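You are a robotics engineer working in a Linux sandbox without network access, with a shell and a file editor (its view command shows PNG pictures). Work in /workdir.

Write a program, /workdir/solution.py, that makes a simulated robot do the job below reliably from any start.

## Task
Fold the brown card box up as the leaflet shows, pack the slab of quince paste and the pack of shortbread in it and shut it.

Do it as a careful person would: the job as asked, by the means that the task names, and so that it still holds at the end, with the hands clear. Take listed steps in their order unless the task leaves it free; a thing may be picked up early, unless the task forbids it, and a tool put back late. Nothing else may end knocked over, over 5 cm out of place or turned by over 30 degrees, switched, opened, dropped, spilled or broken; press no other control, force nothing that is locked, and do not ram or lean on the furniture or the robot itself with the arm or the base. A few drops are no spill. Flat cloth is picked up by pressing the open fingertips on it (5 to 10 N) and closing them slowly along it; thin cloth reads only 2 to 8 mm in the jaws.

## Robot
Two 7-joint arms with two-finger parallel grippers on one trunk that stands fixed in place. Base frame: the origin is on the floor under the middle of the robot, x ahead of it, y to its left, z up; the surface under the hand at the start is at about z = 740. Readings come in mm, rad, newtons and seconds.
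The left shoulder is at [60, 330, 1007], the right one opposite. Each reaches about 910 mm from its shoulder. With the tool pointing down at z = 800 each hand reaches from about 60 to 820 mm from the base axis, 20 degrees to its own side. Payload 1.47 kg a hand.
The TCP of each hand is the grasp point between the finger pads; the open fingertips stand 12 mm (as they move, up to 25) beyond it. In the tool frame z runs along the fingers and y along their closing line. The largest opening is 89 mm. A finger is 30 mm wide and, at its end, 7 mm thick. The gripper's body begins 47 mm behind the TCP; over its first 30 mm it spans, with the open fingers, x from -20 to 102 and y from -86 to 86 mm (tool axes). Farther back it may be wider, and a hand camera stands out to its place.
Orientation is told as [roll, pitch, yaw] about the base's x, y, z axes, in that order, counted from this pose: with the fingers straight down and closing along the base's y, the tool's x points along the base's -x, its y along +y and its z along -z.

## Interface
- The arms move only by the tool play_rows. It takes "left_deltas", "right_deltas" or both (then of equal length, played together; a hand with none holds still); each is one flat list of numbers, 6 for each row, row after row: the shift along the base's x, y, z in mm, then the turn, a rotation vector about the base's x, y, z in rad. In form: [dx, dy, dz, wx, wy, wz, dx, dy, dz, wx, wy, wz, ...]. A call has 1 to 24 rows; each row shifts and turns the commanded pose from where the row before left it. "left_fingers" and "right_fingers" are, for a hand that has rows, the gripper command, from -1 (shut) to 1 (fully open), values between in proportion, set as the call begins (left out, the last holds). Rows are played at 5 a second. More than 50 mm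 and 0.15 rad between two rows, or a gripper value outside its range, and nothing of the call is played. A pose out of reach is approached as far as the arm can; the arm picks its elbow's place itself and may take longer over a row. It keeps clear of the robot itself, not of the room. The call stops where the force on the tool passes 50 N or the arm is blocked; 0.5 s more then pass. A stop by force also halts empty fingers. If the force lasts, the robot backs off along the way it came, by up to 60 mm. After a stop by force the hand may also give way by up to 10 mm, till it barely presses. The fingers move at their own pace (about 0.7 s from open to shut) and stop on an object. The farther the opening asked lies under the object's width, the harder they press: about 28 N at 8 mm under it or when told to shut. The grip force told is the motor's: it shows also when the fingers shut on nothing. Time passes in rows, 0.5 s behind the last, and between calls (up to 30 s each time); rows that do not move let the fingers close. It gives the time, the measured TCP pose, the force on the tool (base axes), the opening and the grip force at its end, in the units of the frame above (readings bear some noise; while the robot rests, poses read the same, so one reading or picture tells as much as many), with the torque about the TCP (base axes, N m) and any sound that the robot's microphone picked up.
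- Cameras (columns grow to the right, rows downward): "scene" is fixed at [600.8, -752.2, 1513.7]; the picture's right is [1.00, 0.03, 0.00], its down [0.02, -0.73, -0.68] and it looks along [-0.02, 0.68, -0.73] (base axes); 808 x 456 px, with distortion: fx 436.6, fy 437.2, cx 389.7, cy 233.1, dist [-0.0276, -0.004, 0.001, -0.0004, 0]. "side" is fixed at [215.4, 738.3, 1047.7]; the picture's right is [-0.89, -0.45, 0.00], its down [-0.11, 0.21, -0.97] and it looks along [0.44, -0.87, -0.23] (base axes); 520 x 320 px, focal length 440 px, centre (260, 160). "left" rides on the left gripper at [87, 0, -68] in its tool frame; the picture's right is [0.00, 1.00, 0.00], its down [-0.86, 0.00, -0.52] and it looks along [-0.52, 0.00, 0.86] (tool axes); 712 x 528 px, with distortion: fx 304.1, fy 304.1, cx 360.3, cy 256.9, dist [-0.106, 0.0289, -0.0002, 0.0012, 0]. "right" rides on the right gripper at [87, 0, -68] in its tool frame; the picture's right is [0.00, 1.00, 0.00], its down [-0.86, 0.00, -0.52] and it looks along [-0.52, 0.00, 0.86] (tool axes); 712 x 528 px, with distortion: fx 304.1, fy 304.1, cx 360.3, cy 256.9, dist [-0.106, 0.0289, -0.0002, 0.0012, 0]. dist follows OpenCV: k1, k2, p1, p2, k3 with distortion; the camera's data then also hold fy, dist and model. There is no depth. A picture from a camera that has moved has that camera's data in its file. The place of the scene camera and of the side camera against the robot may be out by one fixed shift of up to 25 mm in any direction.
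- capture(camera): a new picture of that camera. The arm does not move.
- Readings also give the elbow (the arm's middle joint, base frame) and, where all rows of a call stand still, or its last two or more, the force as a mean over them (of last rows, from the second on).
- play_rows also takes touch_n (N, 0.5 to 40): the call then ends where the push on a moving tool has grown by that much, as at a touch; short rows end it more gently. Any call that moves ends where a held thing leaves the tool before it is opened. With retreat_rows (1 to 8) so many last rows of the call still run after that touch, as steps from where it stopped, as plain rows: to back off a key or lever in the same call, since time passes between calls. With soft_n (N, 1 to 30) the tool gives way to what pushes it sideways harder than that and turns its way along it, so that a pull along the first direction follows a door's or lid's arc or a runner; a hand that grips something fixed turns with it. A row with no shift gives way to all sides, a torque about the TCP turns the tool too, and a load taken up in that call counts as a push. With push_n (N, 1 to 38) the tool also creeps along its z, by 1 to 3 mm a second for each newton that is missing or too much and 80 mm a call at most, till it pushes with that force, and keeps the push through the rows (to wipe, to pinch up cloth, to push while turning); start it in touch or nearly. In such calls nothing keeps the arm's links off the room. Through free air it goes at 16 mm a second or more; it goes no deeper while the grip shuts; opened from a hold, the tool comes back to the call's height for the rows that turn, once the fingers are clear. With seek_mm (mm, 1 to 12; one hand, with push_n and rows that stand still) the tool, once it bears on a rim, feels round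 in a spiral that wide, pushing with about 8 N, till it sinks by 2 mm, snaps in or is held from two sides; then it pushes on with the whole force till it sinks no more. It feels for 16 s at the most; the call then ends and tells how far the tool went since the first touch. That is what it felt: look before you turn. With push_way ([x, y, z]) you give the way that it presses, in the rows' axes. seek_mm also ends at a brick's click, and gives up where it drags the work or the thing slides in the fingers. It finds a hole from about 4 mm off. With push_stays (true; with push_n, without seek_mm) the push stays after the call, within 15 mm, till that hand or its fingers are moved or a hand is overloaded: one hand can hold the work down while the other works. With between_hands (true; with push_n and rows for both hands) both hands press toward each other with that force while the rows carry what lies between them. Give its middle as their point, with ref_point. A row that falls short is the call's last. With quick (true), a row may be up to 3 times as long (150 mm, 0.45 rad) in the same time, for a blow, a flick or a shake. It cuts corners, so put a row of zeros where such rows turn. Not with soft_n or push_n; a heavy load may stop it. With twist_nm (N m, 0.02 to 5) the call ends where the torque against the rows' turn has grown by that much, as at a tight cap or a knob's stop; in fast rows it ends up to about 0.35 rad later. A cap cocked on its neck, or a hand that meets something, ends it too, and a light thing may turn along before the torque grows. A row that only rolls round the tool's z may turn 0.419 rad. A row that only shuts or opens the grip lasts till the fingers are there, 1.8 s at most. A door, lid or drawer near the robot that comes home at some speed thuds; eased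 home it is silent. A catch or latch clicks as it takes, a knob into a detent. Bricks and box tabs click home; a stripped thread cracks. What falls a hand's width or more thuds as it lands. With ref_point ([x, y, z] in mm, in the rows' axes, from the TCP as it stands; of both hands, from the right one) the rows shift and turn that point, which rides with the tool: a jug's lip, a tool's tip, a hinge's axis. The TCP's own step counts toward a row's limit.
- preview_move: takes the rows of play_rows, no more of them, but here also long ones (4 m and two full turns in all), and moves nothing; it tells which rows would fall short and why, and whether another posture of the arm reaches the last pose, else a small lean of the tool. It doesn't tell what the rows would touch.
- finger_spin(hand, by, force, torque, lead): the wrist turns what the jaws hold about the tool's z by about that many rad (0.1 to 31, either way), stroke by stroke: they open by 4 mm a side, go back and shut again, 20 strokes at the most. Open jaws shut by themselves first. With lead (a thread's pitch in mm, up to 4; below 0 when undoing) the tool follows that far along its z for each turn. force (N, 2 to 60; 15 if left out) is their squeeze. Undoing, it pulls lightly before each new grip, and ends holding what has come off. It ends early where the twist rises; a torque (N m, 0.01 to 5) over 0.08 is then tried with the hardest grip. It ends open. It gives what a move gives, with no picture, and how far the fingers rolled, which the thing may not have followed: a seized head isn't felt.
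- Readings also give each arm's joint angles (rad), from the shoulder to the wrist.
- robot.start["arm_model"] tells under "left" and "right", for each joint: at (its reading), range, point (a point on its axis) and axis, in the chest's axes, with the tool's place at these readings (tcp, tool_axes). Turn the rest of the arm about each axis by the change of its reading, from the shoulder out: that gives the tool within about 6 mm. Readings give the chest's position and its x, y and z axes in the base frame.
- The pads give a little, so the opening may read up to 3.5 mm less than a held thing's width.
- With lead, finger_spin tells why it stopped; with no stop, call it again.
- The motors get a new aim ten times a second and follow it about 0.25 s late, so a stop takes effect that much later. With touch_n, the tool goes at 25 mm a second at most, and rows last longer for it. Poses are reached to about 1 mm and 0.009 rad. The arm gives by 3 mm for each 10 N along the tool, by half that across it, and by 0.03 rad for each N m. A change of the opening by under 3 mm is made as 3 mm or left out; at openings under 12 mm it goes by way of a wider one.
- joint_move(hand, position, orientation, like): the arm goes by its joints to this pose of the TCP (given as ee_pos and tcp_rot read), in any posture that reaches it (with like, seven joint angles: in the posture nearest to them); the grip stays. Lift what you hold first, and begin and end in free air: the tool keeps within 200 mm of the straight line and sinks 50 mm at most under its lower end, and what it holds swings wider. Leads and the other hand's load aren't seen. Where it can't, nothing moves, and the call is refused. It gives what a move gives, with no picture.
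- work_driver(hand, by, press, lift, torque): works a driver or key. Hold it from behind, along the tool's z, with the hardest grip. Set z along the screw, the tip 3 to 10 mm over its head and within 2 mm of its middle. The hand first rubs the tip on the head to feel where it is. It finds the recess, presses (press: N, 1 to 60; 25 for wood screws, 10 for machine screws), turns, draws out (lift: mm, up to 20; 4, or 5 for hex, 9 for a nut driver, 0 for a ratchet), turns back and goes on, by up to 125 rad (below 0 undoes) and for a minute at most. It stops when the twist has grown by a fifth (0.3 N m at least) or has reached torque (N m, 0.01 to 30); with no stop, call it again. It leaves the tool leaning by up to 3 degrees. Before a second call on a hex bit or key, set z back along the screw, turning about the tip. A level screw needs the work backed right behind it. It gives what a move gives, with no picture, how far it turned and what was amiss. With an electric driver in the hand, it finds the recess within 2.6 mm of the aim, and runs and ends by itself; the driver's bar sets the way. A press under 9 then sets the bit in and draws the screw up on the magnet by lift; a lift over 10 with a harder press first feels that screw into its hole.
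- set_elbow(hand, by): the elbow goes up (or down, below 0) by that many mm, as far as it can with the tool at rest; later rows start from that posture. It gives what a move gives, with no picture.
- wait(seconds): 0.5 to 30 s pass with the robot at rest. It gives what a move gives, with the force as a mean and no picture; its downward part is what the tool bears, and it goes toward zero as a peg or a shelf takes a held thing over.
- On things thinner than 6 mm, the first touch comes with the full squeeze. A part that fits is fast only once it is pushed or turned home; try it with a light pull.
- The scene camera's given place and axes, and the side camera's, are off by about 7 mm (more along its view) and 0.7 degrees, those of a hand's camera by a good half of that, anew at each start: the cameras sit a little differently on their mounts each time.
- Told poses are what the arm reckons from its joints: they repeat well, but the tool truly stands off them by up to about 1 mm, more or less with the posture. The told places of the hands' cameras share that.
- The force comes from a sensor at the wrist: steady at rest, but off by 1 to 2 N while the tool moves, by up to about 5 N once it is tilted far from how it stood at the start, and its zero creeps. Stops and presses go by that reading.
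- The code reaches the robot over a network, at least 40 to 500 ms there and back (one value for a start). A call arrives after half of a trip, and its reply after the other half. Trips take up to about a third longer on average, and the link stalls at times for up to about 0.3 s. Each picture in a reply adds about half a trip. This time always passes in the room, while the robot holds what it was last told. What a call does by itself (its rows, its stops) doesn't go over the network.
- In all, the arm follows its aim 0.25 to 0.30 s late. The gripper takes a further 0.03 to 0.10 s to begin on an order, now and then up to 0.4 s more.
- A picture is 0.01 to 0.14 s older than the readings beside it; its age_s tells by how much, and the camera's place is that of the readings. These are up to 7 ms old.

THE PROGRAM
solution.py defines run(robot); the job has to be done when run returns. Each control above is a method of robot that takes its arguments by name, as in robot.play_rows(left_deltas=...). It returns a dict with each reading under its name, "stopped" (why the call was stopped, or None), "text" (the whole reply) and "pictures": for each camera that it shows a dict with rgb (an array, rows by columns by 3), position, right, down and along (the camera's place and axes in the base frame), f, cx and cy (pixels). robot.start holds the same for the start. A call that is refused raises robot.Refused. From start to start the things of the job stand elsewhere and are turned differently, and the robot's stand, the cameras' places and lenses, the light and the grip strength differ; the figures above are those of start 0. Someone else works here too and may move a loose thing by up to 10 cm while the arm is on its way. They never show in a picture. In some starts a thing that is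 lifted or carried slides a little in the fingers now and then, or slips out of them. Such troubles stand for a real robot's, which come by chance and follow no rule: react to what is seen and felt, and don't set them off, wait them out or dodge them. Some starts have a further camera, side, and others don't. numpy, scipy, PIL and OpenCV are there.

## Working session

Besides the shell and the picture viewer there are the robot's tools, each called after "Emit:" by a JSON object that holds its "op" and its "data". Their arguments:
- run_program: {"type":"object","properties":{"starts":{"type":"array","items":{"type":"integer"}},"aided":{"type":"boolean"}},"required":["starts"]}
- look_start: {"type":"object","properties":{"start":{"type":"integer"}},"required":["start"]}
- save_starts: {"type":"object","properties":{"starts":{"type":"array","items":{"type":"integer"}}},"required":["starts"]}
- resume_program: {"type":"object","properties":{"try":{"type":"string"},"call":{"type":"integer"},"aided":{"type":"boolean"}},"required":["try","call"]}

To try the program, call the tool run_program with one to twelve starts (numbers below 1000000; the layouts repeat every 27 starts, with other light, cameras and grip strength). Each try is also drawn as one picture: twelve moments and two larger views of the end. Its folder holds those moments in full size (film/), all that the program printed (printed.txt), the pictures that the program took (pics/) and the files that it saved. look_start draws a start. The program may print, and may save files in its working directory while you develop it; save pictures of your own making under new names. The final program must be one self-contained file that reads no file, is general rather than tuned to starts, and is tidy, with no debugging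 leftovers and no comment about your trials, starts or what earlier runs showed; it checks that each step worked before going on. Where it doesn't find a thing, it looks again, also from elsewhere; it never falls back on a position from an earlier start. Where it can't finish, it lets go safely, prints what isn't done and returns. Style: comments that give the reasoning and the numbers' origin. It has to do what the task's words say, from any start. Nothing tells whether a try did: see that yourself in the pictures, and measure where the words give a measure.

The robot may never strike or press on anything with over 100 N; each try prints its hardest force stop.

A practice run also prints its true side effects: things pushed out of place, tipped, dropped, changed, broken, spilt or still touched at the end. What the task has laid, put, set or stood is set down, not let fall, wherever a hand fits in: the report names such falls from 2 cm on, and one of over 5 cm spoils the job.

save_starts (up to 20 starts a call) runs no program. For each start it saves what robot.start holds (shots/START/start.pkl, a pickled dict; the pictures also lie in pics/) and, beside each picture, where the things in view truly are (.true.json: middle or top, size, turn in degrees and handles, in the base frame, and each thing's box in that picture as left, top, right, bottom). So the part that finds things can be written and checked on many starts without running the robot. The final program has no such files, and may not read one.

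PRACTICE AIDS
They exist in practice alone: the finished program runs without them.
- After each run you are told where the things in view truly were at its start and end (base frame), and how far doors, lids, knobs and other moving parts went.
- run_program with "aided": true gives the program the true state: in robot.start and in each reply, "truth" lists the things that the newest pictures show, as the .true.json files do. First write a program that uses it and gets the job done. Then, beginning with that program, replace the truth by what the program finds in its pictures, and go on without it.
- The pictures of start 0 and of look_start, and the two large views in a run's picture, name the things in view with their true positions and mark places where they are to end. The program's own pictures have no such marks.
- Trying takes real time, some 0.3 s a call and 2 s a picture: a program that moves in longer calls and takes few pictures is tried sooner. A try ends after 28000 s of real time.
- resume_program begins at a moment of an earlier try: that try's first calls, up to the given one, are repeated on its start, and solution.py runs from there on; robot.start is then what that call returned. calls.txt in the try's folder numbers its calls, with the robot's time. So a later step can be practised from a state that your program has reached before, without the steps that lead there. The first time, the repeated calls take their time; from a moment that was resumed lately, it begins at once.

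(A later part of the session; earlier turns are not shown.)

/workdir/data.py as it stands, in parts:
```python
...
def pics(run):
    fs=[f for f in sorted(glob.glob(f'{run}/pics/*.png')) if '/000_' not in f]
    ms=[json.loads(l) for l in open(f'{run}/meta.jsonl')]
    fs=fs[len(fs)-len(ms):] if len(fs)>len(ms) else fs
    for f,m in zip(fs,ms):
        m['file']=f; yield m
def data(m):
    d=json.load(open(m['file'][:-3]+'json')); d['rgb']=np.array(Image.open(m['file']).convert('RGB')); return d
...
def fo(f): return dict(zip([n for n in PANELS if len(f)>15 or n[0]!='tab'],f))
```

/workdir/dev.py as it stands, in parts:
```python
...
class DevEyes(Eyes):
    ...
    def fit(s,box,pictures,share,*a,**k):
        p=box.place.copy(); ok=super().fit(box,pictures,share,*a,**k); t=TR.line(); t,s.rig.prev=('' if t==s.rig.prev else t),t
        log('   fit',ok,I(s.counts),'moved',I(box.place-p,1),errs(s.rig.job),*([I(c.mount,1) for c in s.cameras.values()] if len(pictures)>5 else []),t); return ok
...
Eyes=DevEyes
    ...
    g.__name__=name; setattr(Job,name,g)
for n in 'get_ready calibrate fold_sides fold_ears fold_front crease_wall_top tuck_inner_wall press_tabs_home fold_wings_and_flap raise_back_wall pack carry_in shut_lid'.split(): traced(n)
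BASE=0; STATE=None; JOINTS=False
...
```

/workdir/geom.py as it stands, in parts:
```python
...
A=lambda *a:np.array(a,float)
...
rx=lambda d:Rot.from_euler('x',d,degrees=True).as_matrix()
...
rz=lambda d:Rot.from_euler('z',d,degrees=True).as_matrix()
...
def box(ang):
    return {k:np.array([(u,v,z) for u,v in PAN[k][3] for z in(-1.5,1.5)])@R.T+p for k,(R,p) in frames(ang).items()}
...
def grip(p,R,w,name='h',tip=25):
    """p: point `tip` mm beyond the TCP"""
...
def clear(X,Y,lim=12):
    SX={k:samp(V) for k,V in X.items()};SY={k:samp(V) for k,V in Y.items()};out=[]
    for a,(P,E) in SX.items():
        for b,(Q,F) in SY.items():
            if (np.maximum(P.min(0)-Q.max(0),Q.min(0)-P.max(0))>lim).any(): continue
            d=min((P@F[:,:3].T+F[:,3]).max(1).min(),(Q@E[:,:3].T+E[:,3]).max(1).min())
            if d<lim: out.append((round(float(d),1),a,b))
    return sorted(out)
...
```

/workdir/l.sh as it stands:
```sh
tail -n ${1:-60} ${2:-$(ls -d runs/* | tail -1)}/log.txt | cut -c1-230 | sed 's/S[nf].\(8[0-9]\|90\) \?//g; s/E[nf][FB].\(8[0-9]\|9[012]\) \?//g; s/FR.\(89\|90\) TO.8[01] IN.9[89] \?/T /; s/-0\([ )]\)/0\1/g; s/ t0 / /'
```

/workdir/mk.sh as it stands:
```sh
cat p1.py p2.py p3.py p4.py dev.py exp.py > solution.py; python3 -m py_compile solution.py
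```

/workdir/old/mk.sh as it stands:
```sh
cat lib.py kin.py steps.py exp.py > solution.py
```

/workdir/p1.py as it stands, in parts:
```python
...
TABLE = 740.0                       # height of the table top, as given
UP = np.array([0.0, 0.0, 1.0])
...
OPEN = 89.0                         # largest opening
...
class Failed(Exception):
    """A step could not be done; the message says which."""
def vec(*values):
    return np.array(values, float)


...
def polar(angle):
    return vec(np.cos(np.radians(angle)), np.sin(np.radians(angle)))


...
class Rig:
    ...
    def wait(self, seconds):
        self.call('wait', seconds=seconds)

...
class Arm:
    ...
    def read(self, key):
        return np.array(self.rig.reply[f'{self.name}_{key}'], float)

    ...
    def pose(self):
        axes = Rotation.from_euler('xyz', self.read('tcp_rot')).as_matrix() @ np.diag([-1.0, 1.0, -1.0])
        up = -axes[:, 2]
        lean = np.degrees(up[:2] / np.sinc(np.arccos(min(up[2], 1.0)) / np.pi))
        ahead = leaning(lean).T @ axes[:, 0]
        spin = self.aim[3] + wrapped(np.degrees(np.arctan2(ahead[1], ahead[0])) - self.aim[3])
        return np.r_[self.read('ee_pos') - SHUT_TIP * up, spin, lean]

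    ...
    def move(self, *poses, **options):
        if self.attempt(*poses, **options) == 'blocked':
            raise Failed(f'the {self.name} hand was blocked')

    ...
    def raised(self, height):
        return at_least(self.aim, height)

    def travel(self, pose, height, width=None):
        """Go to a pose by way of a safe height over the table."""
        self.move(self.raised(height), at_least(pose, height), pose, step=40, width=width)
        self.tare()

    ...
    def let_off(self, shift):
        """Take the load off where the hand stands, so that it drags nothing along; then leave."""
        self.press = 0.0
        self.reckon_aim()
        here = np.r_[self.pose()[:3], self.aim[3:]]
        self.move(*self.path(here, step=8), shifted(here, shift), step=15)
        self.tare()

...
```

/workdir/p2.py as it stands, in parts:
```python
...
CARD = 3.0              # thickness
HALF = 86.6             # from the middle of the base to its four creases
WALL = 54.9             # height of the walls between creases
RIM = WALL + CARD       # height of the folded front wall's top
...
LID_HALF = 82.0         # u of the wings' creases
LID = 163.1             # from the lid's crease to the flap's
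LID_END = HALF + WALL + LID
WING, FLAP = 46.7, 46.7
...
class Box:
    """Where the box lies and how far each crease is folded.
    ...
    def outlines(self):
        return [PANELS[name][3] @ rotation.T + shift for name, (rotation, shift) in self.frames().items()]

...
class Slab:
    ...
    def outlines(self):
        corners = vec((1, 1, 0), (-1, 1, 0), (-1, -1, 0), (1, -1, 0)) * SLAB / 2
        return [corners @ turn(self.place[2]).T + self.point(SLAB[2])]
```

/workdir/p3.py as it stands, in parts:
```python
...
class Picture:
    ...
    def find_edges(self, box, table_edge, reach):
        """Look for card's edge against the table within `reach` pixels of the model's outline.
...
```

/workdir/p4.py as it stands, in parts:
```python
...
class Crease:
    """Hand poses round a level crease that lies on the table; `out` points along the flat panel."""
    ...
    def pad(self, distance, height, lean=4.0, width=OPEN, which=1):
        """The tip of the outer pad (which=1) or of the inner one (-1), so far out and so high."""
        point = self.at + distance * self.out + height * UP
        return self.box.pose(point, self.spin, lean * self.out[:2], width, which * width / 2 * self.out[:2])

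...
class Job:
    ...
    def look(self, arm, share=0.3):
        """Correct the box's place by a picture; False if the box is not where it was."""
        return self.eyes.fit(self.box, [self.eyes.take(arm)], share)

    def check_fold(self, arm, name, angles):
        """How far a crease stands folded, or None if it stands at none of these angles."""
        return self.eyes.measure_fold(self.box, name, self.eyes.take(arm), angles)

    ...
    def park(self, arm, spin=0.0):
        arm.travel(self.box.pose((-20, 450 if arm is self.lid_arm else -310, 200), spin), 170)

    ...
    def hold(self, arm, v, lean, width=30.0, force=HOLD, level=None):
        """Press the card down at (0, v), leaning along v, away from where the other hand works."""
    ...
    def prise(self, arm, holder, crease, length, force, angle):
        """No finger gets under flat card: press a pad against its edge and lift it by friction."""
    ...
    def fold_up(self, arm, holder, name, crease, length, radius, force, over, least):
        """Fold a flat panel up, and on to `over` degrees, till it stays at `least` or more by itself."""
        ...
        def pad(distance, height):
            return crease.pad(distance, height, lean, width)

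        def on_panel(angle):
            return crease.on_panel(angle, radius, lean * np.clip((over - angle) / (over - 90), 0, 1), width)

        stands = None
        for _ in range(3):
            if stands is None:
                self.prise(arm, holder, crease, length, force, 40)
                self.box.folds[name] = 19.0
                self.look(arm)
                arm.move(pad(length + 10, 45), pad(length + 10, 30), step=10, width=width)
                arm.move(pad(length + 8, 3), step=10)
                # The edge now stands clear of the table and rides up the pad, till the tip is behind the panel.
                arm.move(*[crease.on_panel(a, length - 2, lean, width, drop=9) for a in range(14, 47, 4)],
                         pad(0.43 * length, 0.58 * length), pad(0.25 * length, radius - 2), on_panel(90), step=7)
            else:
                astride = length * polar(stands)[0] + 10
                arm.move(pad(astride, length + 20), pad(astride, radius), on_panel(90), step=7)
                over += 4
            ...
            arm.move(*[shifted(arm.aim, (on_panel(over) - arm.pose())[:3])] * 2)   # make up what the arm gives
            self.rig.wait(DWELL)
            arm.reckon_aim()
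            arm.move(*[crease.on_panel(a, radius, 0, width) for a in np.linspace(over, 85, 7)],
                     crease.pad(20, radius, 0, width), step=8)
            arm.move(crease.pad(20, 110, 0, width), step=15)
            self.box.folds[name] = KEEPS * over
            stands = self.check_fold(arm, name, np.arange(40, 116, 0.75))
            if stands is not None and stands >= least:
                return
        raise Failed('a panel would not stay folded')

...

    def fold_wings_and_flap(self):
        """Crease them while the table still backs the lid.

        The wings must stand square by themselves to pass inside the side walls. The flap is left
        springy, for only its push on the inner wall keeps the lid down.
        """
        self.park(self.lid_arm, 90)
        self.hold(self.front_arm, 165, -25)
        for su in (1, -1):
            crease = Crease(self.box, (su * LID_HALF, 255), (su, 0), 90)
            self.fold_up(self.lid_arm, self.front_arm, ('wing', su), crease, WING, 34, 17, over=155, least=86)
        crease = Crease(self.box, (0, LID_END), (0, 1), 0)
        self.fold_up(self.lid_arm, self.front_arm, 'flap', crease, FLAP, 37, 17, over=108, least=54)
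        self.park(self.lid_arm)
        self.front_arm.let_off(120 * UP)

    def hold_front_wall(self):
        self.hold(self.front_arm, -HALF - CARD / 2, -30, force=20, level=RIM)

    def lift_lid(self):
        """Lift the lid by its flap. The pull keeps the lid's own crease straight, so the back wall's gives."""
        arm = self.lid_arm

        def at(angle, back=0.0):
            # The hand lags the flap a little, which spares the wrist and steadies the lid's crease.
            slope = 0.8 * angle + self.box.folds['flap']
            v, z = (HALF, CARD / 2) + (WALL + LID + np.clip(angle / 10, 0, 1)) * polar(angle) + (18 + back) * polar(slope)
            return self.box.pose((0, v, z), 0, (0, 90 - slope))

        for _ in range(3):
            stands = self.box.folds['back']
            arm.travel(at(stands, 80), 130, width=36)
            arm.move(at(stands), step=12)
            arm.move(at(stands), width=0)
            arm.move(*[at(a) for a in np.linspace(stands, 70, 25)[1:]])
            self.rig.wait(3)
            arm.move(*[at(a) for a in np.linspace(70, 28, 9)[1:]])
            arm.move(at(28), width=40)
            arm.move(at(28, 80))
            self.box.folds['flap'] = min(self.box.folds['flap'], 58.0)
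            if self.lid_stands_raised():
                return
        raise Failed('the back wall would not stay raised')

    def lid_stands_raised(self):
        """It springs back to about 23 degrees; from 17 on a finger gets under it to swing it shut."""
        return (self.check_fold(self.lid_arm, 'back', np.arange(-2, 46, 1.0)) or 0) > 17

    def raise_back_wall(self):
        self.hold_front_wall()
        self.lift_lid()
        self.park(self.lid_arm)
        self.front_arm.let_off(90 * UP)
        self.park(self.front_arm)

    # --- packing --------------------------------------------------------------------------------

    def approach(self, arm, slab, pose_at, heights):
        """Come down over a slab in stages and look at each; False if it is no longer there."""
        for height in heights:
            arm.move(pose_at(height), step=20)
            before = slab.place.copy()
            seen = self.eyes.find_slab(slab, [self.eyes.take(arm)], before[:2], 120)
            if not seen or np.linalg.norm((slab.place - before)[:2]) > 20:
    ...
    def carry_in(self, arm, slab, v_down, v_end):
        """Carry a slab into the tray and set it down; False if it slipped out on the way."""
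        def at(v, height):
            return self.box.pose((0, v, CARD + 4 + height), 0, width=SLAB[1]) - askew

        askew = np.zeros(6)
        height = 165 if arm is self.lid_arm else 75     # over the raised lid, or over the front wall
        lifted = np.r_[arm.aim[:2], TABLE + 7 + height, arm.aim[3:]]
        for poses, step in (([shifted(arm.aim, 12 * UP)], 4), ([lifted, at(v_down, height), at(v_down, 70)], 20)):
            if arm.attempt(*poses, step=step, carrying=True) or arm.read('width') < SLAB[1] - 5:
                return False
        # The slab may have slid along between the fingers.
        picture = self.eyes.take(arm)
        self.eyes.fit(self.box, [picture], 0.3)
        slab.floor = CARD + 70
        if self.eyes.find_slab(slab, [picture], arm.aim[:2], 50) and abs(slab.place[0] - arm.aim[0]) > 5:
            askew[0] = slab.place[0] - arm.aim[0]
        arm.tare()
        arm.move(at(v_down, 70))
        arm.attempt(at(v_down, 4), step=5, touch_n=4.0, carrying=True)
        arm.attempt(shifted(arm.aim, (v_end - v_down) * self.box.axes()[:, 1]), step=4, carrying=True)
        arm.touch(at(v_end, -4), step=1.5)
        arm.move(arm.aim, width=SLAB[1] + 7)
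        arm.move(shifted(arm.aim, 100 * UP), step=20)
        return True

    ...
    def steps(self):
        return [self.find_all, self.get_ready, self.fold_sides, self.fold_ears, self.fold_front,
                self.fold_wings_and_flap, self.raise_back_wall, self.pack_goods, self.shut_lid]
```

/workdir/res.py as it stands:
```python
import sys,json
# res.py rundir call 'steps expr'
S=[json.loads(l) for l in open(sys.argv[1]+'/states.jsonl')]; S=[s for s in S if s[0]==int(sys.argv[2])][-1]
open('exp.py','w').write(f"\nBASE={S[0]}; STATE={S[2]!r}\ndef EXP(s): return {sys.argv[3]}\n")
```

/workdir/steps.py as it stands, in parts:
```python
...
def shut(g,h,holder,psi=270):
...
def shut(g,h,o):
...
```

View /workdir/pics/leaf006.png

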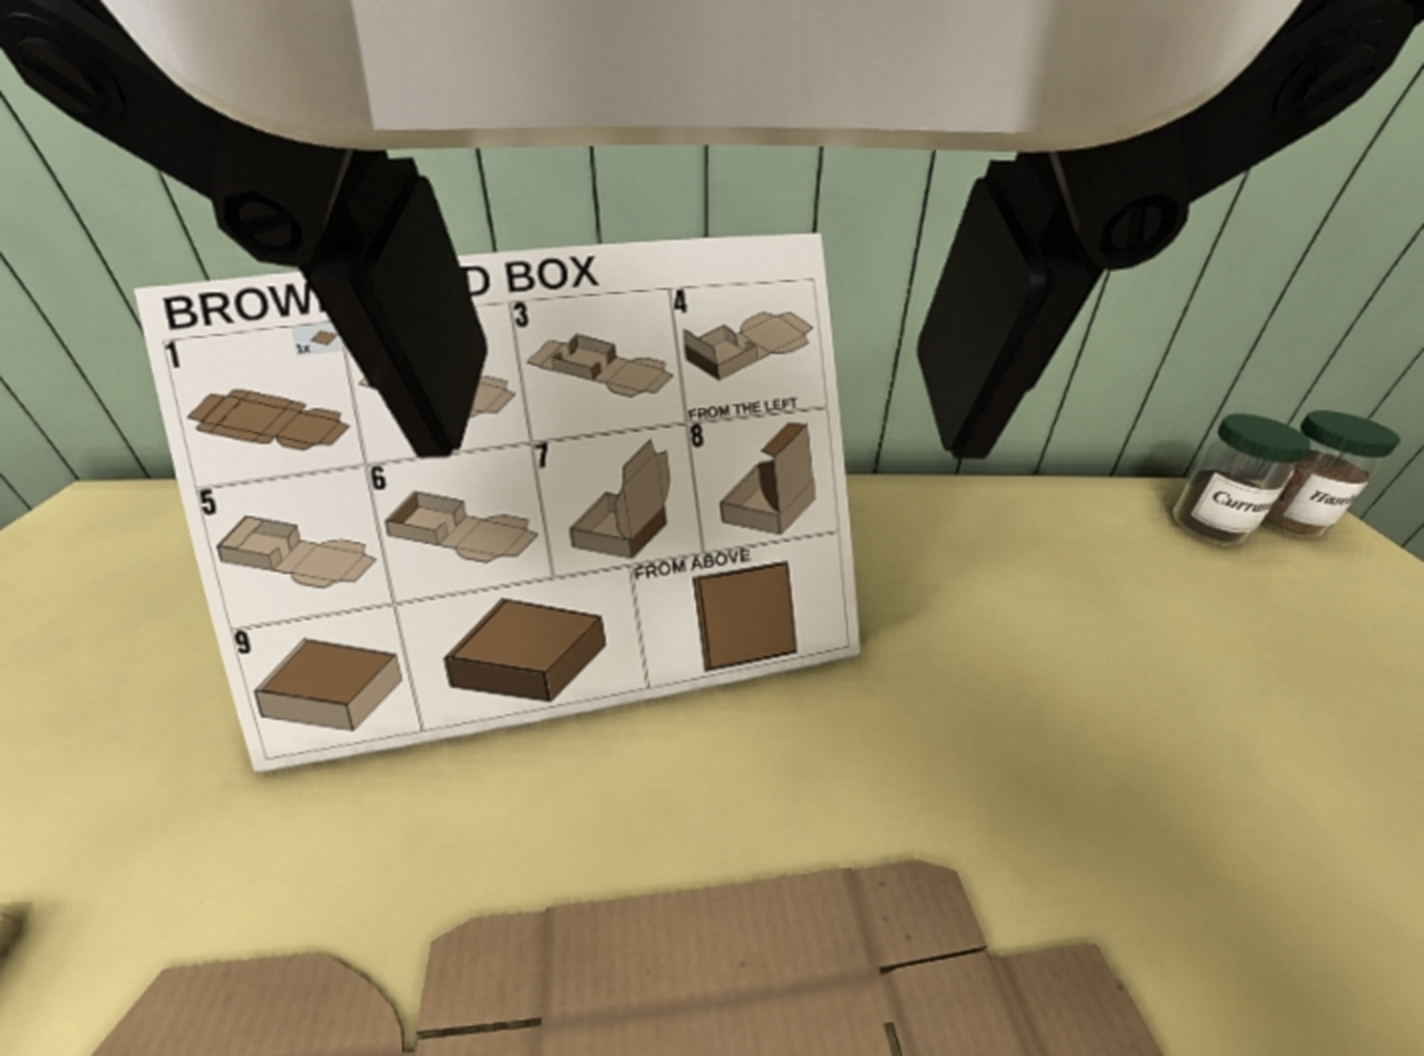

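```bash
cd /workdir; mkdir -p old/v055; cp p?.py old/v055/
python3 - <<'P'
s=open('p4.py').read()
a=s.index("    def fold_wings_and_flap(self):"); b=s.index("    # --- packing")
s=s[:a]+'''    def hold_front_wall(self):
        self.hold(self.front_arm, -HALF - CARD / 2, -30, force=20, level=RIM)

    def flap_crease(self):
        return Crease(self.box, (0, LID_END), (0, 1), 0)

    def lift_lid(self):
        """Lift the lid by its flap. The pull keeps the lid's own crease straight, so the back wall's gives."""
        arm, crease, width = self.lid_arm, self.flap_crease(), 36.0

        def at(angle, back=0.0):
            # The hand lags the flap a little, which spares the wrist and steadies the lid's crease.
            slope = 0.8 * angle + max(self.box.folds['flap'], 30)
            v, z = (HALF, CARD / 2) + (WALL + LID + np.clip(angle / 10, 0, 1)) * polar(angle) + (18 + back) * polar(slope)
            return self.box.pose((0, v, z), 0, (0, 90 - slope))

        top = 90 if self.box.folds['flap'] < 40 else 70     # the hand must not lean over to the other one
        for _ in range(3):
            stands = self.box.folds['back']
            if stands + self.box.folds['flap'] < 45:
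                # The table leaves no room to pinch a flap that lies so flat: scoop its edge up first.
                arm.travel(crease.pad(FLAP + 10, 70, 35, width), 130, width=width)
                self.look(arm)
                arm.move(crease.pad(FLAP + 10, 12, 35, width), step=12)
                arm.move(*[crease.pad(distance, height, lean, width) for distance, height, lean
                           in ((FLAP + 10, 5.5, 35), (FLAP - 10, 5.5, 35), (23, 48, 42))], at(21), step=4)
                stands = 21
            else:
                arm.travel(at(stands, 80), 130, width=width)
                arm.move(at(stands), step=12)
            arm.move(at(stands), width=0)
            arm.move(*[at(a) for a in np.linspace(stands, top, 25)[1:]])
            self.rig.wait(3)
            arm.move(*[at(a) for a in np.linspace(top, 30, 11)[1:]])
            arm.move(at(30), width=40)
            arm.move(at(30, 80))
            if self.lid_stands_raised():
                return
        raise Failed('the back wall would not stay raised')

    def lid_stands_raised(self):
        """It springs back to about 23 degrees; from 17 on a finger gets under it to swing it shut."""
        return (self.check_fold(self.lid_arm, 'back', np.arange(-2, 50, 1.0)) or 0) > 17

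    def raise_back_wall(self):
        """Stand the back wall up with the lid in line above it. The flap, bent up a little, is the handle."""
        self.park(self.lid_arm)
        self.hold(self.front_arm, 165, -25)
        self.prise(self.lid_arm, self.front_arm, self.flap_crease(), FLAP, 17, 45)
        self.front_arm.let_off(120 * UP)
        self.box.folds['flap'] = 21.0
        self.hold_front_wall()
        self.lift_lid()
        self.park(self.lid_arm, 90)
        self.front_arm.let_off(90 * UP)

    def fold_wings_and_flap(self):
        """The table backs the lid meanwhile: one finger of the holding hand is on it, one in the tray.

        The wings must stand square by themselves to pass inside the side walls. The flap is left
        springy, for only its push on the inner wall keeps the lid down.
        """
        arm, holder = self.lid_arm, self.front_arm
        self.hold(holder, 115, 0, width=OPEN)
        self.box.folds['back'] = 0.0
        for su in (1, -1):
            crease = Crease(self.box, (su * LID_HALF, 255), (su, 0), 90)
            self.fold_up(arm, holder, ('wing', su), crease, WING, 34, 17, over=155, least=86)
        arm.travel(self.flap_crease().pad(FLAP + 10, 90, 12, 35), 110, width=35)
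        self.fold_up(arm, holder, 'flap', self.flap_crease(), FLAP, 37, 17, over=108, least=54)
        self.park(arm)
        holder.let_off(25 * UP)
        holder.move(holder.raised(130), step=8)
        self.box.folds['back'] = 25.0
        self.park(holder)

'''+s[b:]
s=s.replace('''                self.prise(arm, holder, crease, length, force, 40)
                self.box.folds[name] = 19.0
''','''                if self.box.folds[name] < 10:
                    self.prise(arm, holder, crease, length, force, 40)
                self.box.folds[name] = 19.0
''')
s=s.replace('''            if stands is not None and stands >= least:
                return
''','''            if stands is None:
                self.box.folds[name] = 0.0
            elif stands >= least:
                return
''')
s=s.replace("self.fold_wings_and_flap, self.raise_back_wall, self.pack_goods","self.raise_back_wall, self.fold_wings_and_flap, self.pack_goods")
s=s.replace('''        height = 165 if arm is self.lid_arm else 75     # over the raised lid, or over the front wall
''','''        # No higher than it takes to clear the raised lid, or the front wall.
        height = np.vstack(self.box.outlines())[:, 2].max() - TABLE + 25 if arm is self.lid_arm else 75
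''')
open('p4.py','w').write(s)
s=open('dev.py').read()
s=s.replace("fold_wings_and_flap raise_back_wall","fold_wings_and_flap raise_back_wall lift_lid")
open('dev.py','w').write(s)
P
grep "^==" runs/055_start35/log.txt | tail -8; python3 res.py runs/055_start35 $(grep "== fold_wings" runs/055_start35/log.txt | awk '{print $3}') '[s.raise_back_wall,s.fold_wings_and_flap]' && sh mk.sh
python3 - <<'P'
from geom import *
ang={'LS':89,'RS':89,'LBE':89,'RBE':89,'LFE':90,'RFE':90,'FW':90,'WT':81,'IW':98,'LLW':150,'RLW':150}
D=np.diag([1,-1,-1.])
H=grip(A(0,115,3-12.7),D,89)
print(clear(box(ang),H,10)[:6])
for u,v,z,sp,w,ll in((85,255,-10,90,89,0),(25,255,15,90,35,0),(-25,255,15,90,35,0),(0,276,35,0,35,0),(0,307,-10,0,89,4),(0,296,18,0,89,4)):
    print(u,v,z,clear(grip(A(u,v,z),rx(-ll)@rz(sp)@D,w,'f'),H,30)[:2])
P
```

```text
== press_tabs_home 197 481s
== fold_wings_and_flap 203 494s
== raise_back_wall 273 659s
== pack 291 697s
== carry_in 299 708s
== pack 310 727s
== carry_in 318 738s
== shut_lid 330 761s
[(-0.0, 'L', 'hpad-'), (-0.0, 'base', 'hpad+')]
85 255 -10 [(29.0, 'fbody', 'hknuck-')]
25 255 15 [(18.8, 'fblack', 'hknuck-'), (29.9, 'fbody', 'hknuck-')]
-25 255 15 [(18.8, 'fblack', 'hknuck-'), (29.9, 'fbody', 'hknuck-')]
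0 276 35 [(20.3, 'fknuck+', 'hknuck-'), (24.5, 'ffing+', 'hknuck-')]
0 307 -10 [(25.7, 'fknuck+', 'hknuck-')]
0 296 18 [(21.1, 'fknuck+', 'hknuck-'), (22.6, 'ffing+', 'hknuck-')]
```

Emit:
{"op": "resume_program", "data": {"try": "055_start35", "call": 203, "aided": true}}

```text
start 35: the program ran to its end; ended at 723 s after 98 calls; force stops 0; side effects: none; picture: runs/056_start35/film.png
truly, at the start (base frame, mm): brown card box middle [653.0, -19.0, 741.0], turned 10.0 degrees; slab of quince paste middle [645.0, -413.0, 748.0], turned 92.0 degrees; brown card box inside top [652.0, -17.0, 743.0], turned 10.0 degrees; pack of shortbread middle [622.0, 402.0, 748.0], turned 103.0 degrees; brown card box left lid wing middle [512.0, 187.0, 741.0], turned to 0.0 degrees (shut 90.0, open 0.0); brown card box left back ear middle [521.0, 72.0, 741.0], turned to 0.0 degrees (shut 90.0, open 0.0); brown card box left front ear middle [560.0, -149.0, 741.0], turned to -0.0 degrees (shut 90.0, open 0.0); brown card box left side middle [540.0, -39.0, 741.0], turned to -0.0 degrees (shut 90.0, open 0.0); brown card box lid middle [614.0, 201.0, 741.0], turned to 0.0 degrees (shut 90.0, open 0.0); brown card box lid flap middle [597.0, 304.0, 741.0], turned to 0.0 degrees (shut 90.0, open 0.0); brown card box back wall middle [633.0, 94.0, 741.0], turned to -0.0 degrees (shut 90.0, open 0.0); brown card box front wall middle [672.0, -132.0, 741.0], turned to -0.0 degrees (shut 90.0, open 0.0); brown card box wall top middle [678.0, -162.0, 741.0], turned to -0.0 degrees (shut 90.0, open 0.0); brown card box inner wall middle [683.0, -192.0, 741.0], turned to -0.0 degrees (shut 90.0, open 0.0); brown card box right lid wing middle [716.0,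 222.0, 741.0], turned to 0.0 degrees (shut 90.0, open 0.0)
truly, at the end (base frame, mm): brown card box middle [560.0, -110.0, 741.0], turned -2.0 degrees; slab of quince paste middle [644.0, -429.0, 748.0], turned 92.0 degrees; brown card box inside top [560.0, -108.0, 743.0], turned -2.0 degrees; pack of shortbread middle [610.0, 452.0, 748.0], turned 103.0 degrees; brown card box lid flap middle [570.0, 204.0, 771.0], turned to 63.2 degrees (shut 90.0, open 0.0); brown card box wall top middle [558.0, -193.0, 797.0], turned to 81.1 degrees (shut 90.0, open 0.0); brown card box front wall middle [558.0, -197.0, 769.0], turned to 89.5 degrees (shut 90.0, open 0.0); brown card box left front ear middle [500.0, -191.0, 770.0], turned to 89.6 degrees (shut 90.0, open 0.0); brown card box inner wall middle [558.0, -190.0, 770.0], turned to 98.0 degrees (shut 90.0, open 0.0); brown card box left lid wing middle [486.0, 118.0, 768.0], turned to 92.2 degrees (shut 90.0, open 0.0); brown card box right front ear middle [615.0, -195.0, 770.0], turned to 89.6 degrees (shut 90.0, open 0.0); brown card box right lid wing middle [648.0, 113.0, 768.0], turned to 92.5 degrees (shut 90.0, open 0.0); brown card box lid middle [567.0, 113.0, 746.0], turned to 2.3 degrees (shut 90.0, open 0.0); brown card box left side middle [473.0, -107.0, 769.0], turned to 88.8 degrees (shut 90.0, open 0.0); brown card box right side middle [647.0, -113.0, 769.0], turned to 88.8 degrees (shut 90.0, open 0.0); brown card box back wall middle [564.0, 4.0, 742.0], turned to 0.5 degrees (shut 90.0, open 0.0)
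truly, parts that move: brown card box left lid wing turns from 90 (shut) to 0 (open) degrees: 0 at the start, 0 to 154.3 on the way, 92.2 at the end; brown card box left back ear turns from 90 (shut) to 0 (open) degrees: 0 at the start, -3 to 149.7 on the way, 88.4 at the end; brown card box left front ear turns from 90 (shut) to 0 (open) degrees: -0 at the start, -3 to 143.4 on the way, 89.6 at the end; brown card box left side turns from 90 (shut) to 0 (open) degrees: -0 at the start, -0 to 136 on the way, 88.8 at the end; brown card box lid turns from 90 (shut) to 0 (open) degrees: 0 at the start, -0.4 to 18.2 on the way, 2.3 at the end; brown card box lid flap turns from 90 (shut) to 0 (open) degrees: 0 at the start, 0 to 107.8 on the way, 63.2 at the end; brown card box back wall turns from 90 (shut) to 0 (open) degrees: -0 at the start, -3.9 to 24.6 on the way, 0.5 at the end; brown card box front wall turns from 90 (shut) to 0 (open) degrees: -0 at the start, -0 to 91.7 on the way, 89.5 at the end
```

```bash
cd /workdir; sh l.sh 140 | cut -c1-170 | sed 's/ TO.81 IN.98//; s/FR.90//; s/[a-z_]*:[0-9]* //' | head -110
```

```text
== raise_back_wall 203 494s
204 H(-20 451 200) f(0 0 0) w0  | 562 -108 -1 T 
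205 F(1 165 99) f(1 0 0) w30  | 562 -108 -1 T 
   fit True 97 110 moved -0.3 0.5 -0.0 err 2.1 -0.1 0.2 
207 F(1 165 18) f(0 0 0) w30  
208 F(0 165 10) f(0 0 0) w30 TOUCH 
209 F(-1 165 9) f(-1 1 33) w33  
210 H(0 313 80) f(0 1 0) w89 Ff(-1 0 34)  
211 F(-1 166 9) f(-1 -7 35) w34  
   fit True 89 101 moved 0.2 -0.9 0.1 err 1.9 -1.0 0.2 
213 H(0 314 -5) f(0 -1 0) w89 Ff(-1 -7 35)  
214 H(0 313 -9) f(0 0 0) w89 Ff(-1 -7 35) TOUCH 
215 H(1 307 -9) f(1 4 0) w89 Ff(-1 -7 35)  
216 H(1 306 -9) f(1 17 0) w89 Ff(-2 -7 35)  
217 H(1 283 30) f(-6 10 12) w89 Ff(-1 -7 34)  | 562 -108 -1 T FL=60 
218 H(1 302 30) f(0 0 0) w89 Ff(-2 -7 35)  | 562 -108 -1 T FL=27 
219 F(-2 166 9) f(0 -3 35) w34  
220 F(-2 166 43) f(0 0 -1) w30 LEFT | 562 -108 0 T FL=27 
221 F(-1 166 129) f(0 0 0) w30  
222 F(0 -88 148) f(0 0 0) w30  | 562 -108 0 T FL=27 
   fit True 95 104 moved -0.3 1.5 0.2 err 2.1 1.0 0.3 
224 F(0 -88 67) f(0 0 0) w30  
225 F(0 -88 58) f(-1 -1 1) w30 TOUCH 
226 F(0 -88 57) f(0 0 18) w31  
== lift_lid 226 541s
227 H(1 347 80) f(0 0 0) w36 Ff(-1 -1 19)  | 562 -108 0 T FL=27 
   fit True 205 301 moved 0.6 -2.1 0.3 err 2.6 -1.3 0.6 
229 H(0 346 22) f(0 0 0) w36 Ff(-1 -1 19)  
230 H(0 308 78) f(0 1 0) w36 Ff(-1 -2 19)  | 562 -108 0 t1 T LI=6 FL=31 
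231 H(0 303 92) f(0 1 0) w36 Ff(-1 -2 19)  | 562 -108 0 t1 T LI=8 FL=31 
232 H(0 305 93) f(-1 4 0) w3 Ff(-1 -2 18)  | 562 -108 -1 T LI=13 FL=24 
233 H(-1 82 238) f(-2 1 2) w3 Ff(0 -2 18)  | 562 -108 -1 T LI=18 FL=7 
234 Hf(-2 1 2) Ff(0 -2 18)  
235 H(1 290 126) f(1 3 2) w3 Ff(0 -2 17)  | 562 -108 -1 T LI=7 FL=22 
236 H(-1 286 125) f(0 0 0) w40 Ff(0 -2 18)  | 562 -108 -1 T LI=5 FL=23 
237 H(0 334 190) f(0 0 0) w40 Ff(1 -2 17)  | 562 -108 -1 T LI=5 FL=23 
   fold BA 28.9 57.50
239 H(-19 450 200) f(-1 0 0) w40 Ff(0 -2 17)  | 562 -108 -1 T BA=25 LI=5 FL=23 
240 F(-2 -88 145) f(0 0 -1) w30  
== fold_wings_and_flap 240 575s
241 F(0 115 81) f(-1 1 1) w89  | 562 -108 -1 T BA=25 LI=5 FL=23 
   fit True 43 73 moved 0.2 3.3 -0.4 err 2.6 1.6 0.5 
243 F(0 115 -2) f(0 0 0) w89  | 562 -104 -1 t16 T BA=20 LI=4 FL?23 
244 F(0 115 -9) f(0 0 1) w89 TOUCH | 562 -107 -1 T FL?23 
245 F(0 113 -10) f(3 0 32) w90  
246 H(91 256 80) f(1 0 0) w89 Ff(3 -2 34)  | 562 -107 -1 T FL=23 
247 F(0 113 -10) f(-8 -1 36) w90  
   fit True 119 204 moved -0.9 -1.5 -0.4 err 1.8 -0.4 0.1 
249 H(91 255 -5) f(0 0 0) w89 Ff(-8 0 36)  
250 H(90 256 -9) f(0 0 0) w89 Ff(-8 -1 36) TOUCH 
251 H(82 255 -9) f(0 0 1) w89 Ff(-8 -1 36)  
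252 H(80 256 -10) f(14 2 2) w89 Ff(-9 -2 37)  | 563 -107 0 T FL=23 
253 H(64 258 22) f(11 4 6) w89 Ff(-9 -2 37)  | 564 -107 1 T FL=23 Wf=45 
254 H(83 257 22) f(0 0 0) w89 Ff(-9 -2 37)  | 564 -107 1 T FL=23 Wf=18 
255 F(0 114 -10) f(0 1 34) w90  
   fit True 75 132 moved 1.6 0.7 1.4 err 1.3 -0.3 0.0 
257 H(122 255 33) f(0 0 0) w35 Ff(0 0 34)  
258 H(119 254 6) f(0 0 0) w35 Ff(0 0 34)  
259 H(69 255 41) f(4 -1 1) w36 Ff(-2 -1 35)  | 564 -107 1 T FL=23 Wf=83 
260 H(36 255 20) f(0 1 4) w35 Ff(-2 -1 35)  | 564 -107 1 T FL=23 Wf=146 
261 H(34 255 17) f(0 0 4) w35 Ff(-2 -1 34)  | 564 -107 1 T FL=23 Wf=153 
262 Hf(0 0 3) Ff(-2 -1 34)  | 564 -107 1 T FL=23 Wf=155 
263 H(85 255 34) f(0 0 0) w35 Ff(-2 -1 35)  | 564 -107 1 T FL=23 Wf=93 
264 H(84 255 109) f(0 0 0) w35 Ff(-2 -1 34)  
   fold Wf 91.5 0.40
266 H(-90 255 81) f(0 0 0) w89 Ff(-2 -1 35)  
267 F(1 113 -11) f(8 1 34) w90  
   fit True 191 243 moved 0.3 0.0 -0.0 err 1.6 -0.3 0.0 
269 H(-91 255 -5) f(0 0 0) w89 Ff(7 1 35)  
270 H(-90 255 -12) f(0 0 0) w89 Ff(7 1 35)  
271 H(-85 255 -12) f(-5 0 1) w89 Ff(8 1 34)  | 563 -107 1 T FL=23 Wf=93 
272 H(-81 256 -12) f(-14 2 0) w89 Ff(7 0 34)  | 561 -108 -1 T FL=23 Wf=93 
273 H(-61 256 23) f(-12 4 8) w89 Ff(8 -1 34)  | 560 -110 -2 T FL=23 Wn=50 Wf=93 
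274 H(-80 256 24) f(0 0 0) w89 Ff(7 -1 34)  | 560 -110 -2 T FL=23 Wn=21 Wf=93 
275 F(1 110 -11) f(1 0 36) w90  
   fit True 95 104 moved -2.9 -2.9 -2.5 err 2.4 -0.2 0.1 
277 H(-122 255 33) f(0 0 0) w36 Ff(1 0 36)  
278 H(-120 255 7) f(0 0 0) w36 Ff(1 -1 37)  
279 H(-69 254 38) f(-5 -1 -3) w36 Ff(1 0 36)  | 560 -110 -2 T FL=23 Wn=87 Wf=93 
280 H(-34 254 19) f(-4 0 2) w36 Ff(2 0 36)  | 560 -110 -2 T FL=23 Wn=152 Wf=93 
281 H(-34 254 18) f(-3 0 2) w36 Ff(1 0 36)  | 560 -110 -2 T FL=23 Wn=153 Wf=93 
282 Hf(-2 -1 3) Ff(1 0 36)  | 560 -110 -2 T FL=23 Wn=154 Wf=92 
283 H(-85 255 34) f(0 0 0) w36 Ff(1 0 36)  | 560 -110 -2 T FL=23 Wn=92 Wf=92 
284 H(-85 255 109) f(-1 0 0) w36 Ff(2 0 36)  
   fold Wn 92.6 0.47
286 H(0 344 94) f(0 0 1) w36 Ff(1 0 37)  
   fit True 85 124 moved -1.3 -1.3 0.1 err 1.1 -1.5 0.2 
288 H(-1 344 33) f(0 0 0) w36 Ff(1 0 36)  
289 H(0 342 6) f(0 0 0) w36 Ff(1 0 36)  | 560 -110 -2 T FL=22 Wn=92 Wf=92 
290 H(0 291 42) f(1 3 -1) w36 Ff(1 -1 37)  | 560 -110 -2 T FL=86 Wn=92 Wf=92 
291 H(-1 278 37) f(0 3 0) w36 Ff(1 0 36)  | 560 -110 -2 T FL=106 Wn=92 Wf=92 
292 H(-1 277 37) f(-2 2 0) w36 Ff(1 0 36)  | 560 -110 -2 T FL=108 Wn=92 Wf=92 
293 Hf(-1 2 0) Ff(1 0 36)  
294 H(1 308 36) f(0 0 0) w36 Ff(1 0 36)  | 560 -110 -2 T FL=66 Wn=92 Wf=92 
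295 H(0 307 110) f(0 0 -1) w36 Ff(1 0 36)  | 560 -110 -2 T FL=63 Wn=92 Wf=92 
   fold FL 63.0 43.00
297 H(-20 451 199) f(0 0 -1) w36 Ff(1 0 36)  
298 F(1 114 13) f(0 0 -1) w89 LEFT 
299 F(1 115 13) f(0 0 0) w89  
300 F(0 115 131) f(0 0 0) w89  
301 F(-21 -310 200) f(0 0 0) w89  | 560 -110 -2 T FL=63 Wn=92 Wf=92 
DONE | 560 -110 -2 T FL=63 Wn=92 Wf=92 [([644.0, -429.0, 748.0], 92.0), ([610.0, 452.0, 748.0], 103.0)]
```

```bash
cd /workdir; cat data.py t2.py | head -70; for r in runs/055*; do awk '/== fold_wings/{f=1} /== raise_back/{f=0} f' $r/log.txt | grep "fit " | awk '{printf "%s/%s/%s ",$6,$7,$8}'; echo; done
```

```text
import json,glob,numpy as np,cv2
from PIL import Image
exec(open('p1.py').read()+open('p2.py').read()+open('p3.py').read())
def pics(run):
    fs=[f for f in sorted(glob.glob(f'{run}/pics/*.png')) if '/000_' not in f]
    ms=[json.loads(l) for l in open(f'{run}/meta.jsonl')]
    fs=fs[len(fs)-len(ms):] if len(fs)>len(ms) else fs
    for f,m in zip(fs,ms):
        m['file']=f; yield m
def data(m):
    d=json.load(open(m['file'][:-3]+'json')); d['rgb']=np.array(Image.open(m['file']).convert('RGB')); return d
def tbox(m):
    b=Box(m['place'],m['mirror']); b.folds.update(fo(m['folds'])); return b
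def fo(f): return dict(zip([n for n in PANELS if len(f)>15 or n[0]!='tab'],f))
from data import *
import sys,time,warnings
warnings.simplefilter('ignore')
np.set_printoptions(precision=1,suppress=True,linewidth=200)
EDGE={'14':468,'24':430,'7':430,'12':430,'23':430,'26':470,'2':430,'18':430}
def setup(r,verbose=True):
    ms=list(pics(r)); E=Eyes(None)
    P=[Picture(data(m),E.cameras[m['cam']]) for m in ms]
    for p in P[:2]: p.learn_table()
    bare=np.any([is_table(p.from_above(0)) for p in P[:2]],0)
    bare = cv2.morphologyEx(bare.astype(np.uint8), cv2.MORPH_OPEN, np.ones((7, 3)))[:, abs(MAP_Y[0]) < 600]
    E.table_edge=float(np.percentile(MAP_X[bare.argmax(0)[bare.any(0)], 0],25)) - CELL / 2
    k=[i for i,m in enumerate(ms) if m['tag']=='calib']
    if k:
        k=[k[0]-2,k[0]-1]+k; b=tbox(ms[k[-1]]); t=b.place.copy(); b.place=b.place+(4,-3,1); t0=time.time()
        E.fit(b,[P[i] for i in k],0.8,(10,10,3),mounts=True); n=E.counts
        if verbose: print(r,'edge',E.table_edge,n,b.place-t,*[np.array2string(c.mount,precision=2) for c in E.cameras.values()],f'{time.time()-t0:.1f}s')
    return ms,P,E,k
if __name__=='__main__':
  for r in sorted(glob.glob('runs/04[28]*')): setup(r)
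-3.2/1.0/0.3 0.1/0.3/-0.1 1.6/0.3/1.1 0.4/0.3/0.0 -2.8/-1.1/-1.8 0.2/0.0/0.1 -0.3/-0.0/0.0 
-0.4/-0.2/0.0 -0.0/0.7/-0.1 2.3/0.2/1.4 0.5/0.2/0.1 -2.1/-0.8/-1.6 -0.2/-0.8/0.1 -0.1/-0.0/0.0 
-2.1/1.1/0.0 0.2/-0.3/0.2 1.2/-0.0/0.8 -0.6/0.3/-0.1 -1.2/-0.7/-1.4 -0.5/-0.5/0.0 -0.4/-0.1/-0.0 
-4.1/1.7/-0.2 0.3/-2.7/0.0 1.1/-0.3/-1.1 1.3/0.3/-0.3 -1.8/0.9/1.3 -1.1/-0.7/0.3 0.6/-0.0/-0.2 
```

```bash
cd /workdir; cat > t16.py <<'P'
from data import *
import sys,warnings
warnings.simplefilter('ignore')
np.set_printoptions(precision=1,suppress=True,linewidth=250)
def eyes(r):
    S=[json.loads(l) for l in open(r+'/states.jsonl')][-1][2]; E=Eyes(None); E.table_edge=S['edge']
    for c,(m,t) in zip(E.cameras.values(),S['cams']): c.mount,c.table=vec(*m),vec(*t)
    return E
def est(m):
    b=Box(m['est'],m['mirror']); b.folds.update(fo(m['estfolds'])); return b
if __name__=='__main__':
  for r in sys.argv[1:]:
    E=eyes(r); ms=list(pics(r))
    for i,m in enumerate(ms):
        if 'check_fold/lid_stands' in m['tag'] or 'check_fold/shut' in m['tag']:
            n='back' if 'lid_st' in m['tag'] else 'lid'; b=est(m); p=Picture(data(m),E.cameras[m['cam']])
            ang=np.arange(-2,50,2.) if n=='back' else np.arange(56,100,2.); sc=[]
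            for b.folds[n] in ang: sc.append(len(p.find_edges(b,E.table_edge,2)[0]))
            print(r[5:],m['file'][-14:],n,round(fo(m['folds'])[n]),sc)
P
python3 t16.py runs/055* runs/051_start{31,52}
```

```text
055_start33 s/319_left.png back 0 [45, 45, 46, 45, 46, 47, 47, 49, 50, 52, 52, 56, 82, 52, 52, 51, 49, 49, 46, 44, 41, 39, 37, 37, 33, 29]
055_start33 s/384_left.png back 22 [83, 84, 85, 85, 87, 88, 89, 91, 92, 93, 95, 99, 151, 102, 90, 86, 87, 86, 94, 85, 86, 55, 48, 43, 39, 36]
055_start33 s/401_left.png lid 94 [135, 135, 135, 135, 135, 135, 135, 135, 135, 135, 168, 168, 201, 201, 202, 255, 231, 205, 232, 229, 229, 229]
055_start35 s/332_left.png back 0 [47, 48, 46, 48, 48, 46, 48, 50, 50, 52, 53, 56, 82, 55, 53, 52, 50, 49, 48, 44, 42, 37, 35, 35, 25, 25]
055_start35 s/384_left.png back 22 [103, 105, 106, 107, 107, 108, 110, 114, 116, 119, 120, 122, 176, 129, 116, 107, 104, 110, 120, 104, 79, 74, 68, 62, 58, 54]
055_start35 s/401_left.png lid 93 [63, 62, 60, 60, 61, 63, 64, 63, 62, 62, 92, 92, 91, 116, 116, 142, 148, 126, 148, 145, 145, 145]
055_start39 s/340_left.png back 0 [66, 66, 66, 66, 66, 67, 68, 68, 69, 71, 70, 75, 100, 71, 68, 65, 64, 58, 55, 53, 47, 43, 39, 37, 21, 20]
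055_start39 s/405_left.png back 23 [125, 125, 127, 129, 130, 134, 136, 140, 144, 145, 151, 154, 209, 161, 148, 144, 144, 157, 123, 115, 87, 83, 77, 71, 68, 64]
055_start39 s/423_left.png lid 93 [146, 146, 146, 146, 146, 146, 146, 146, 146, 146, 146, 146, 146, 146, 146, 174, 177, 177, 177, 174, 174, 174]
055_start45 /351_right.png back 0 [28, 28, 29, 29, 29, 32, 34, 33, 34, 35, 36, 41, 69, 40, 39, 37, 38, 38, 38, 38, 38, 37, 35, 34, 29, 29]
055_start45 /403_right.png back 23 [178, 178, 179, 180, 181, 184, 185, 189, 190, 193, 194, 195, 204, 206, 207, 211, 205, 229, 208, 185, 162, 157, 156, 148, 146, 144]
055_start45 /421_right.png lid 91 [127, 156, 156, 155, 154, 154, 133, 133, 133, 133, 133, 133, 133, 133, 133, 135, 189, 190, 190, 188, 188, 188]
051_start31 s/341_left.png back 0 [63, 63, 65, 66, 67, 67, 67, 68, 67, 69, 72, 90, 96, 70, 69, 68, 66, 64, 59, 57, 51, 44, 38, 29, 18, 13]
051_start31 s/395_left.png back 23 [87, 88, 89, 92, 90, 95, 96, 98, 101, 103, 105, 107, 156, 109, 99, 103, 85, 61, 61, 51, 45, 44, 40, 37, 35, 34]
051_start31 s/413_left.png lid 93 [96, 95, 95, 97, 97, 96, 96, 97, 126, 126, 152, 151, 151, 151, 151, 157, 188, 187, 187, 185, 207, 207]
051_start52 s/327_left.png back 0 [39, 39, 37, 38, 40, 38, 40, 42, 41, 43, 45, 52, 71, 49, 47, 46, 44, 44, 44, 42, 36, 30, 29, 22, 21, 15]
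051_start52 s/392_left.png back 23 [73, 73, 74, 75, 76, 77, 78, 78, 79, 81, 84, 84, 135, 88, 80, 79, 79, 76, 68, 54, 45, 40, 37, 34, 30, 28]
051_start52 s/410_left.png lid 93 [118, 119, 119, 119, 119, 119, 119, 117, 117, 117, 117, 117, 117, 117, 117, 138, 142, 142, 142, 142, 142, 143]
```

```bash
cd /workdir; cat > t17.py <<'P'
from t16 import *
import time
for r in sys.argv[1:]:
    E=eyes(r); ms=list(pics(r))
    for i,m in enumerate(ms):
        if 'check_fold/lid_stands' in m['tag']:
            p=Picture(data(m),E.cameras[m['cam']]); out=[]; t=time.time()
            for a in (1,7,13,19,25,31,37):
                b=est(m); b.folds['back']=a; b.folds['lid']=2.; E.fit(b,[p],0.0); out.append(f"{b.folds['back']:.0f}+{b.folds['lid']:.0f}:{E.counts[0]}/{E.counts[1]}")
            print(r[5:],[round(fo(m['folds'])[n]) for n in('back','lid','flap')],(np.array(m['est'])-m['place']).round(1),*out,f'{time.time()-t:.1f}s')
P
python3 t17.py runs/055* runs/056*
```

```text
055_start33 [0, -1, 58] [-0.3  1.9  0.3] 1+2:54/232 7+2:56/215 18+5:95/205 20+2:91/204 23+0:96/206 30+2:66/198 37+2:54/193 1.0s
055_start33 [22, -1, 58] [ 0.3  0.3 -0.1] 1+2:99/286 7+2:98/236 13+2:100/228 20+3:166/311 24+2:114/237 31+2:88/230 37+2:59/147 1.0s
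055_start35 [0, -1, 58] [2.2 2.3 0.6] 1+2:48/227 7+2:52/207 17+5:92/204 20+2:91/199 23+0:91/200 30+2:59/191 36+2:49/191 0.9s
055_start35 [22, -1, 58] [2.  0.9 0.3] 1+2:73/251 7+2:76/203 14+2:86/202 20+3:157/251 24+1:101/247 31+2:104/258 37+2:65/204 0.9s
055_start39 [0, 0, 58] [0.2 1.7 0.4] 1+2:65/234 7+2:67/207 18+5:108/200 20+2:109/193 23+0:109/194 30+2:76/183 36+2:69/180 1.0s
055_start39 [23, -1, 58] [1.6 0.8 0.4] 1+2:94/238 7+2:97/221 13+2:109/221 21+3:180/284 23+1:185/288 29+1:111/234 36+1:87/209 1.0s
055_start45 [0, -1, 58] [-1.3 -1.8  0.3] 1+2:37/210 7+2:39/192 13+2:40/186 20+3:69/181 23+1:77/183 30+2:37/174 37+2:42/171 1.0s
055_start45 [23, -1, 58] [0.6 0.3 0.3] 1+2:134/245 7+2:134/226 13+2:152/237 21+3:184/263 24+2:168/232 30+1:190/259 37+2:119/162 1.0s
056_start35 [25, 5, 23] [ 2.5 -1.5  0.9] 1+2:75/293 7+2:78/280 13+2:82/274 24+6:148/227 26+4:143/255 28+2:145/252 37+2:64/241 0.9s
```

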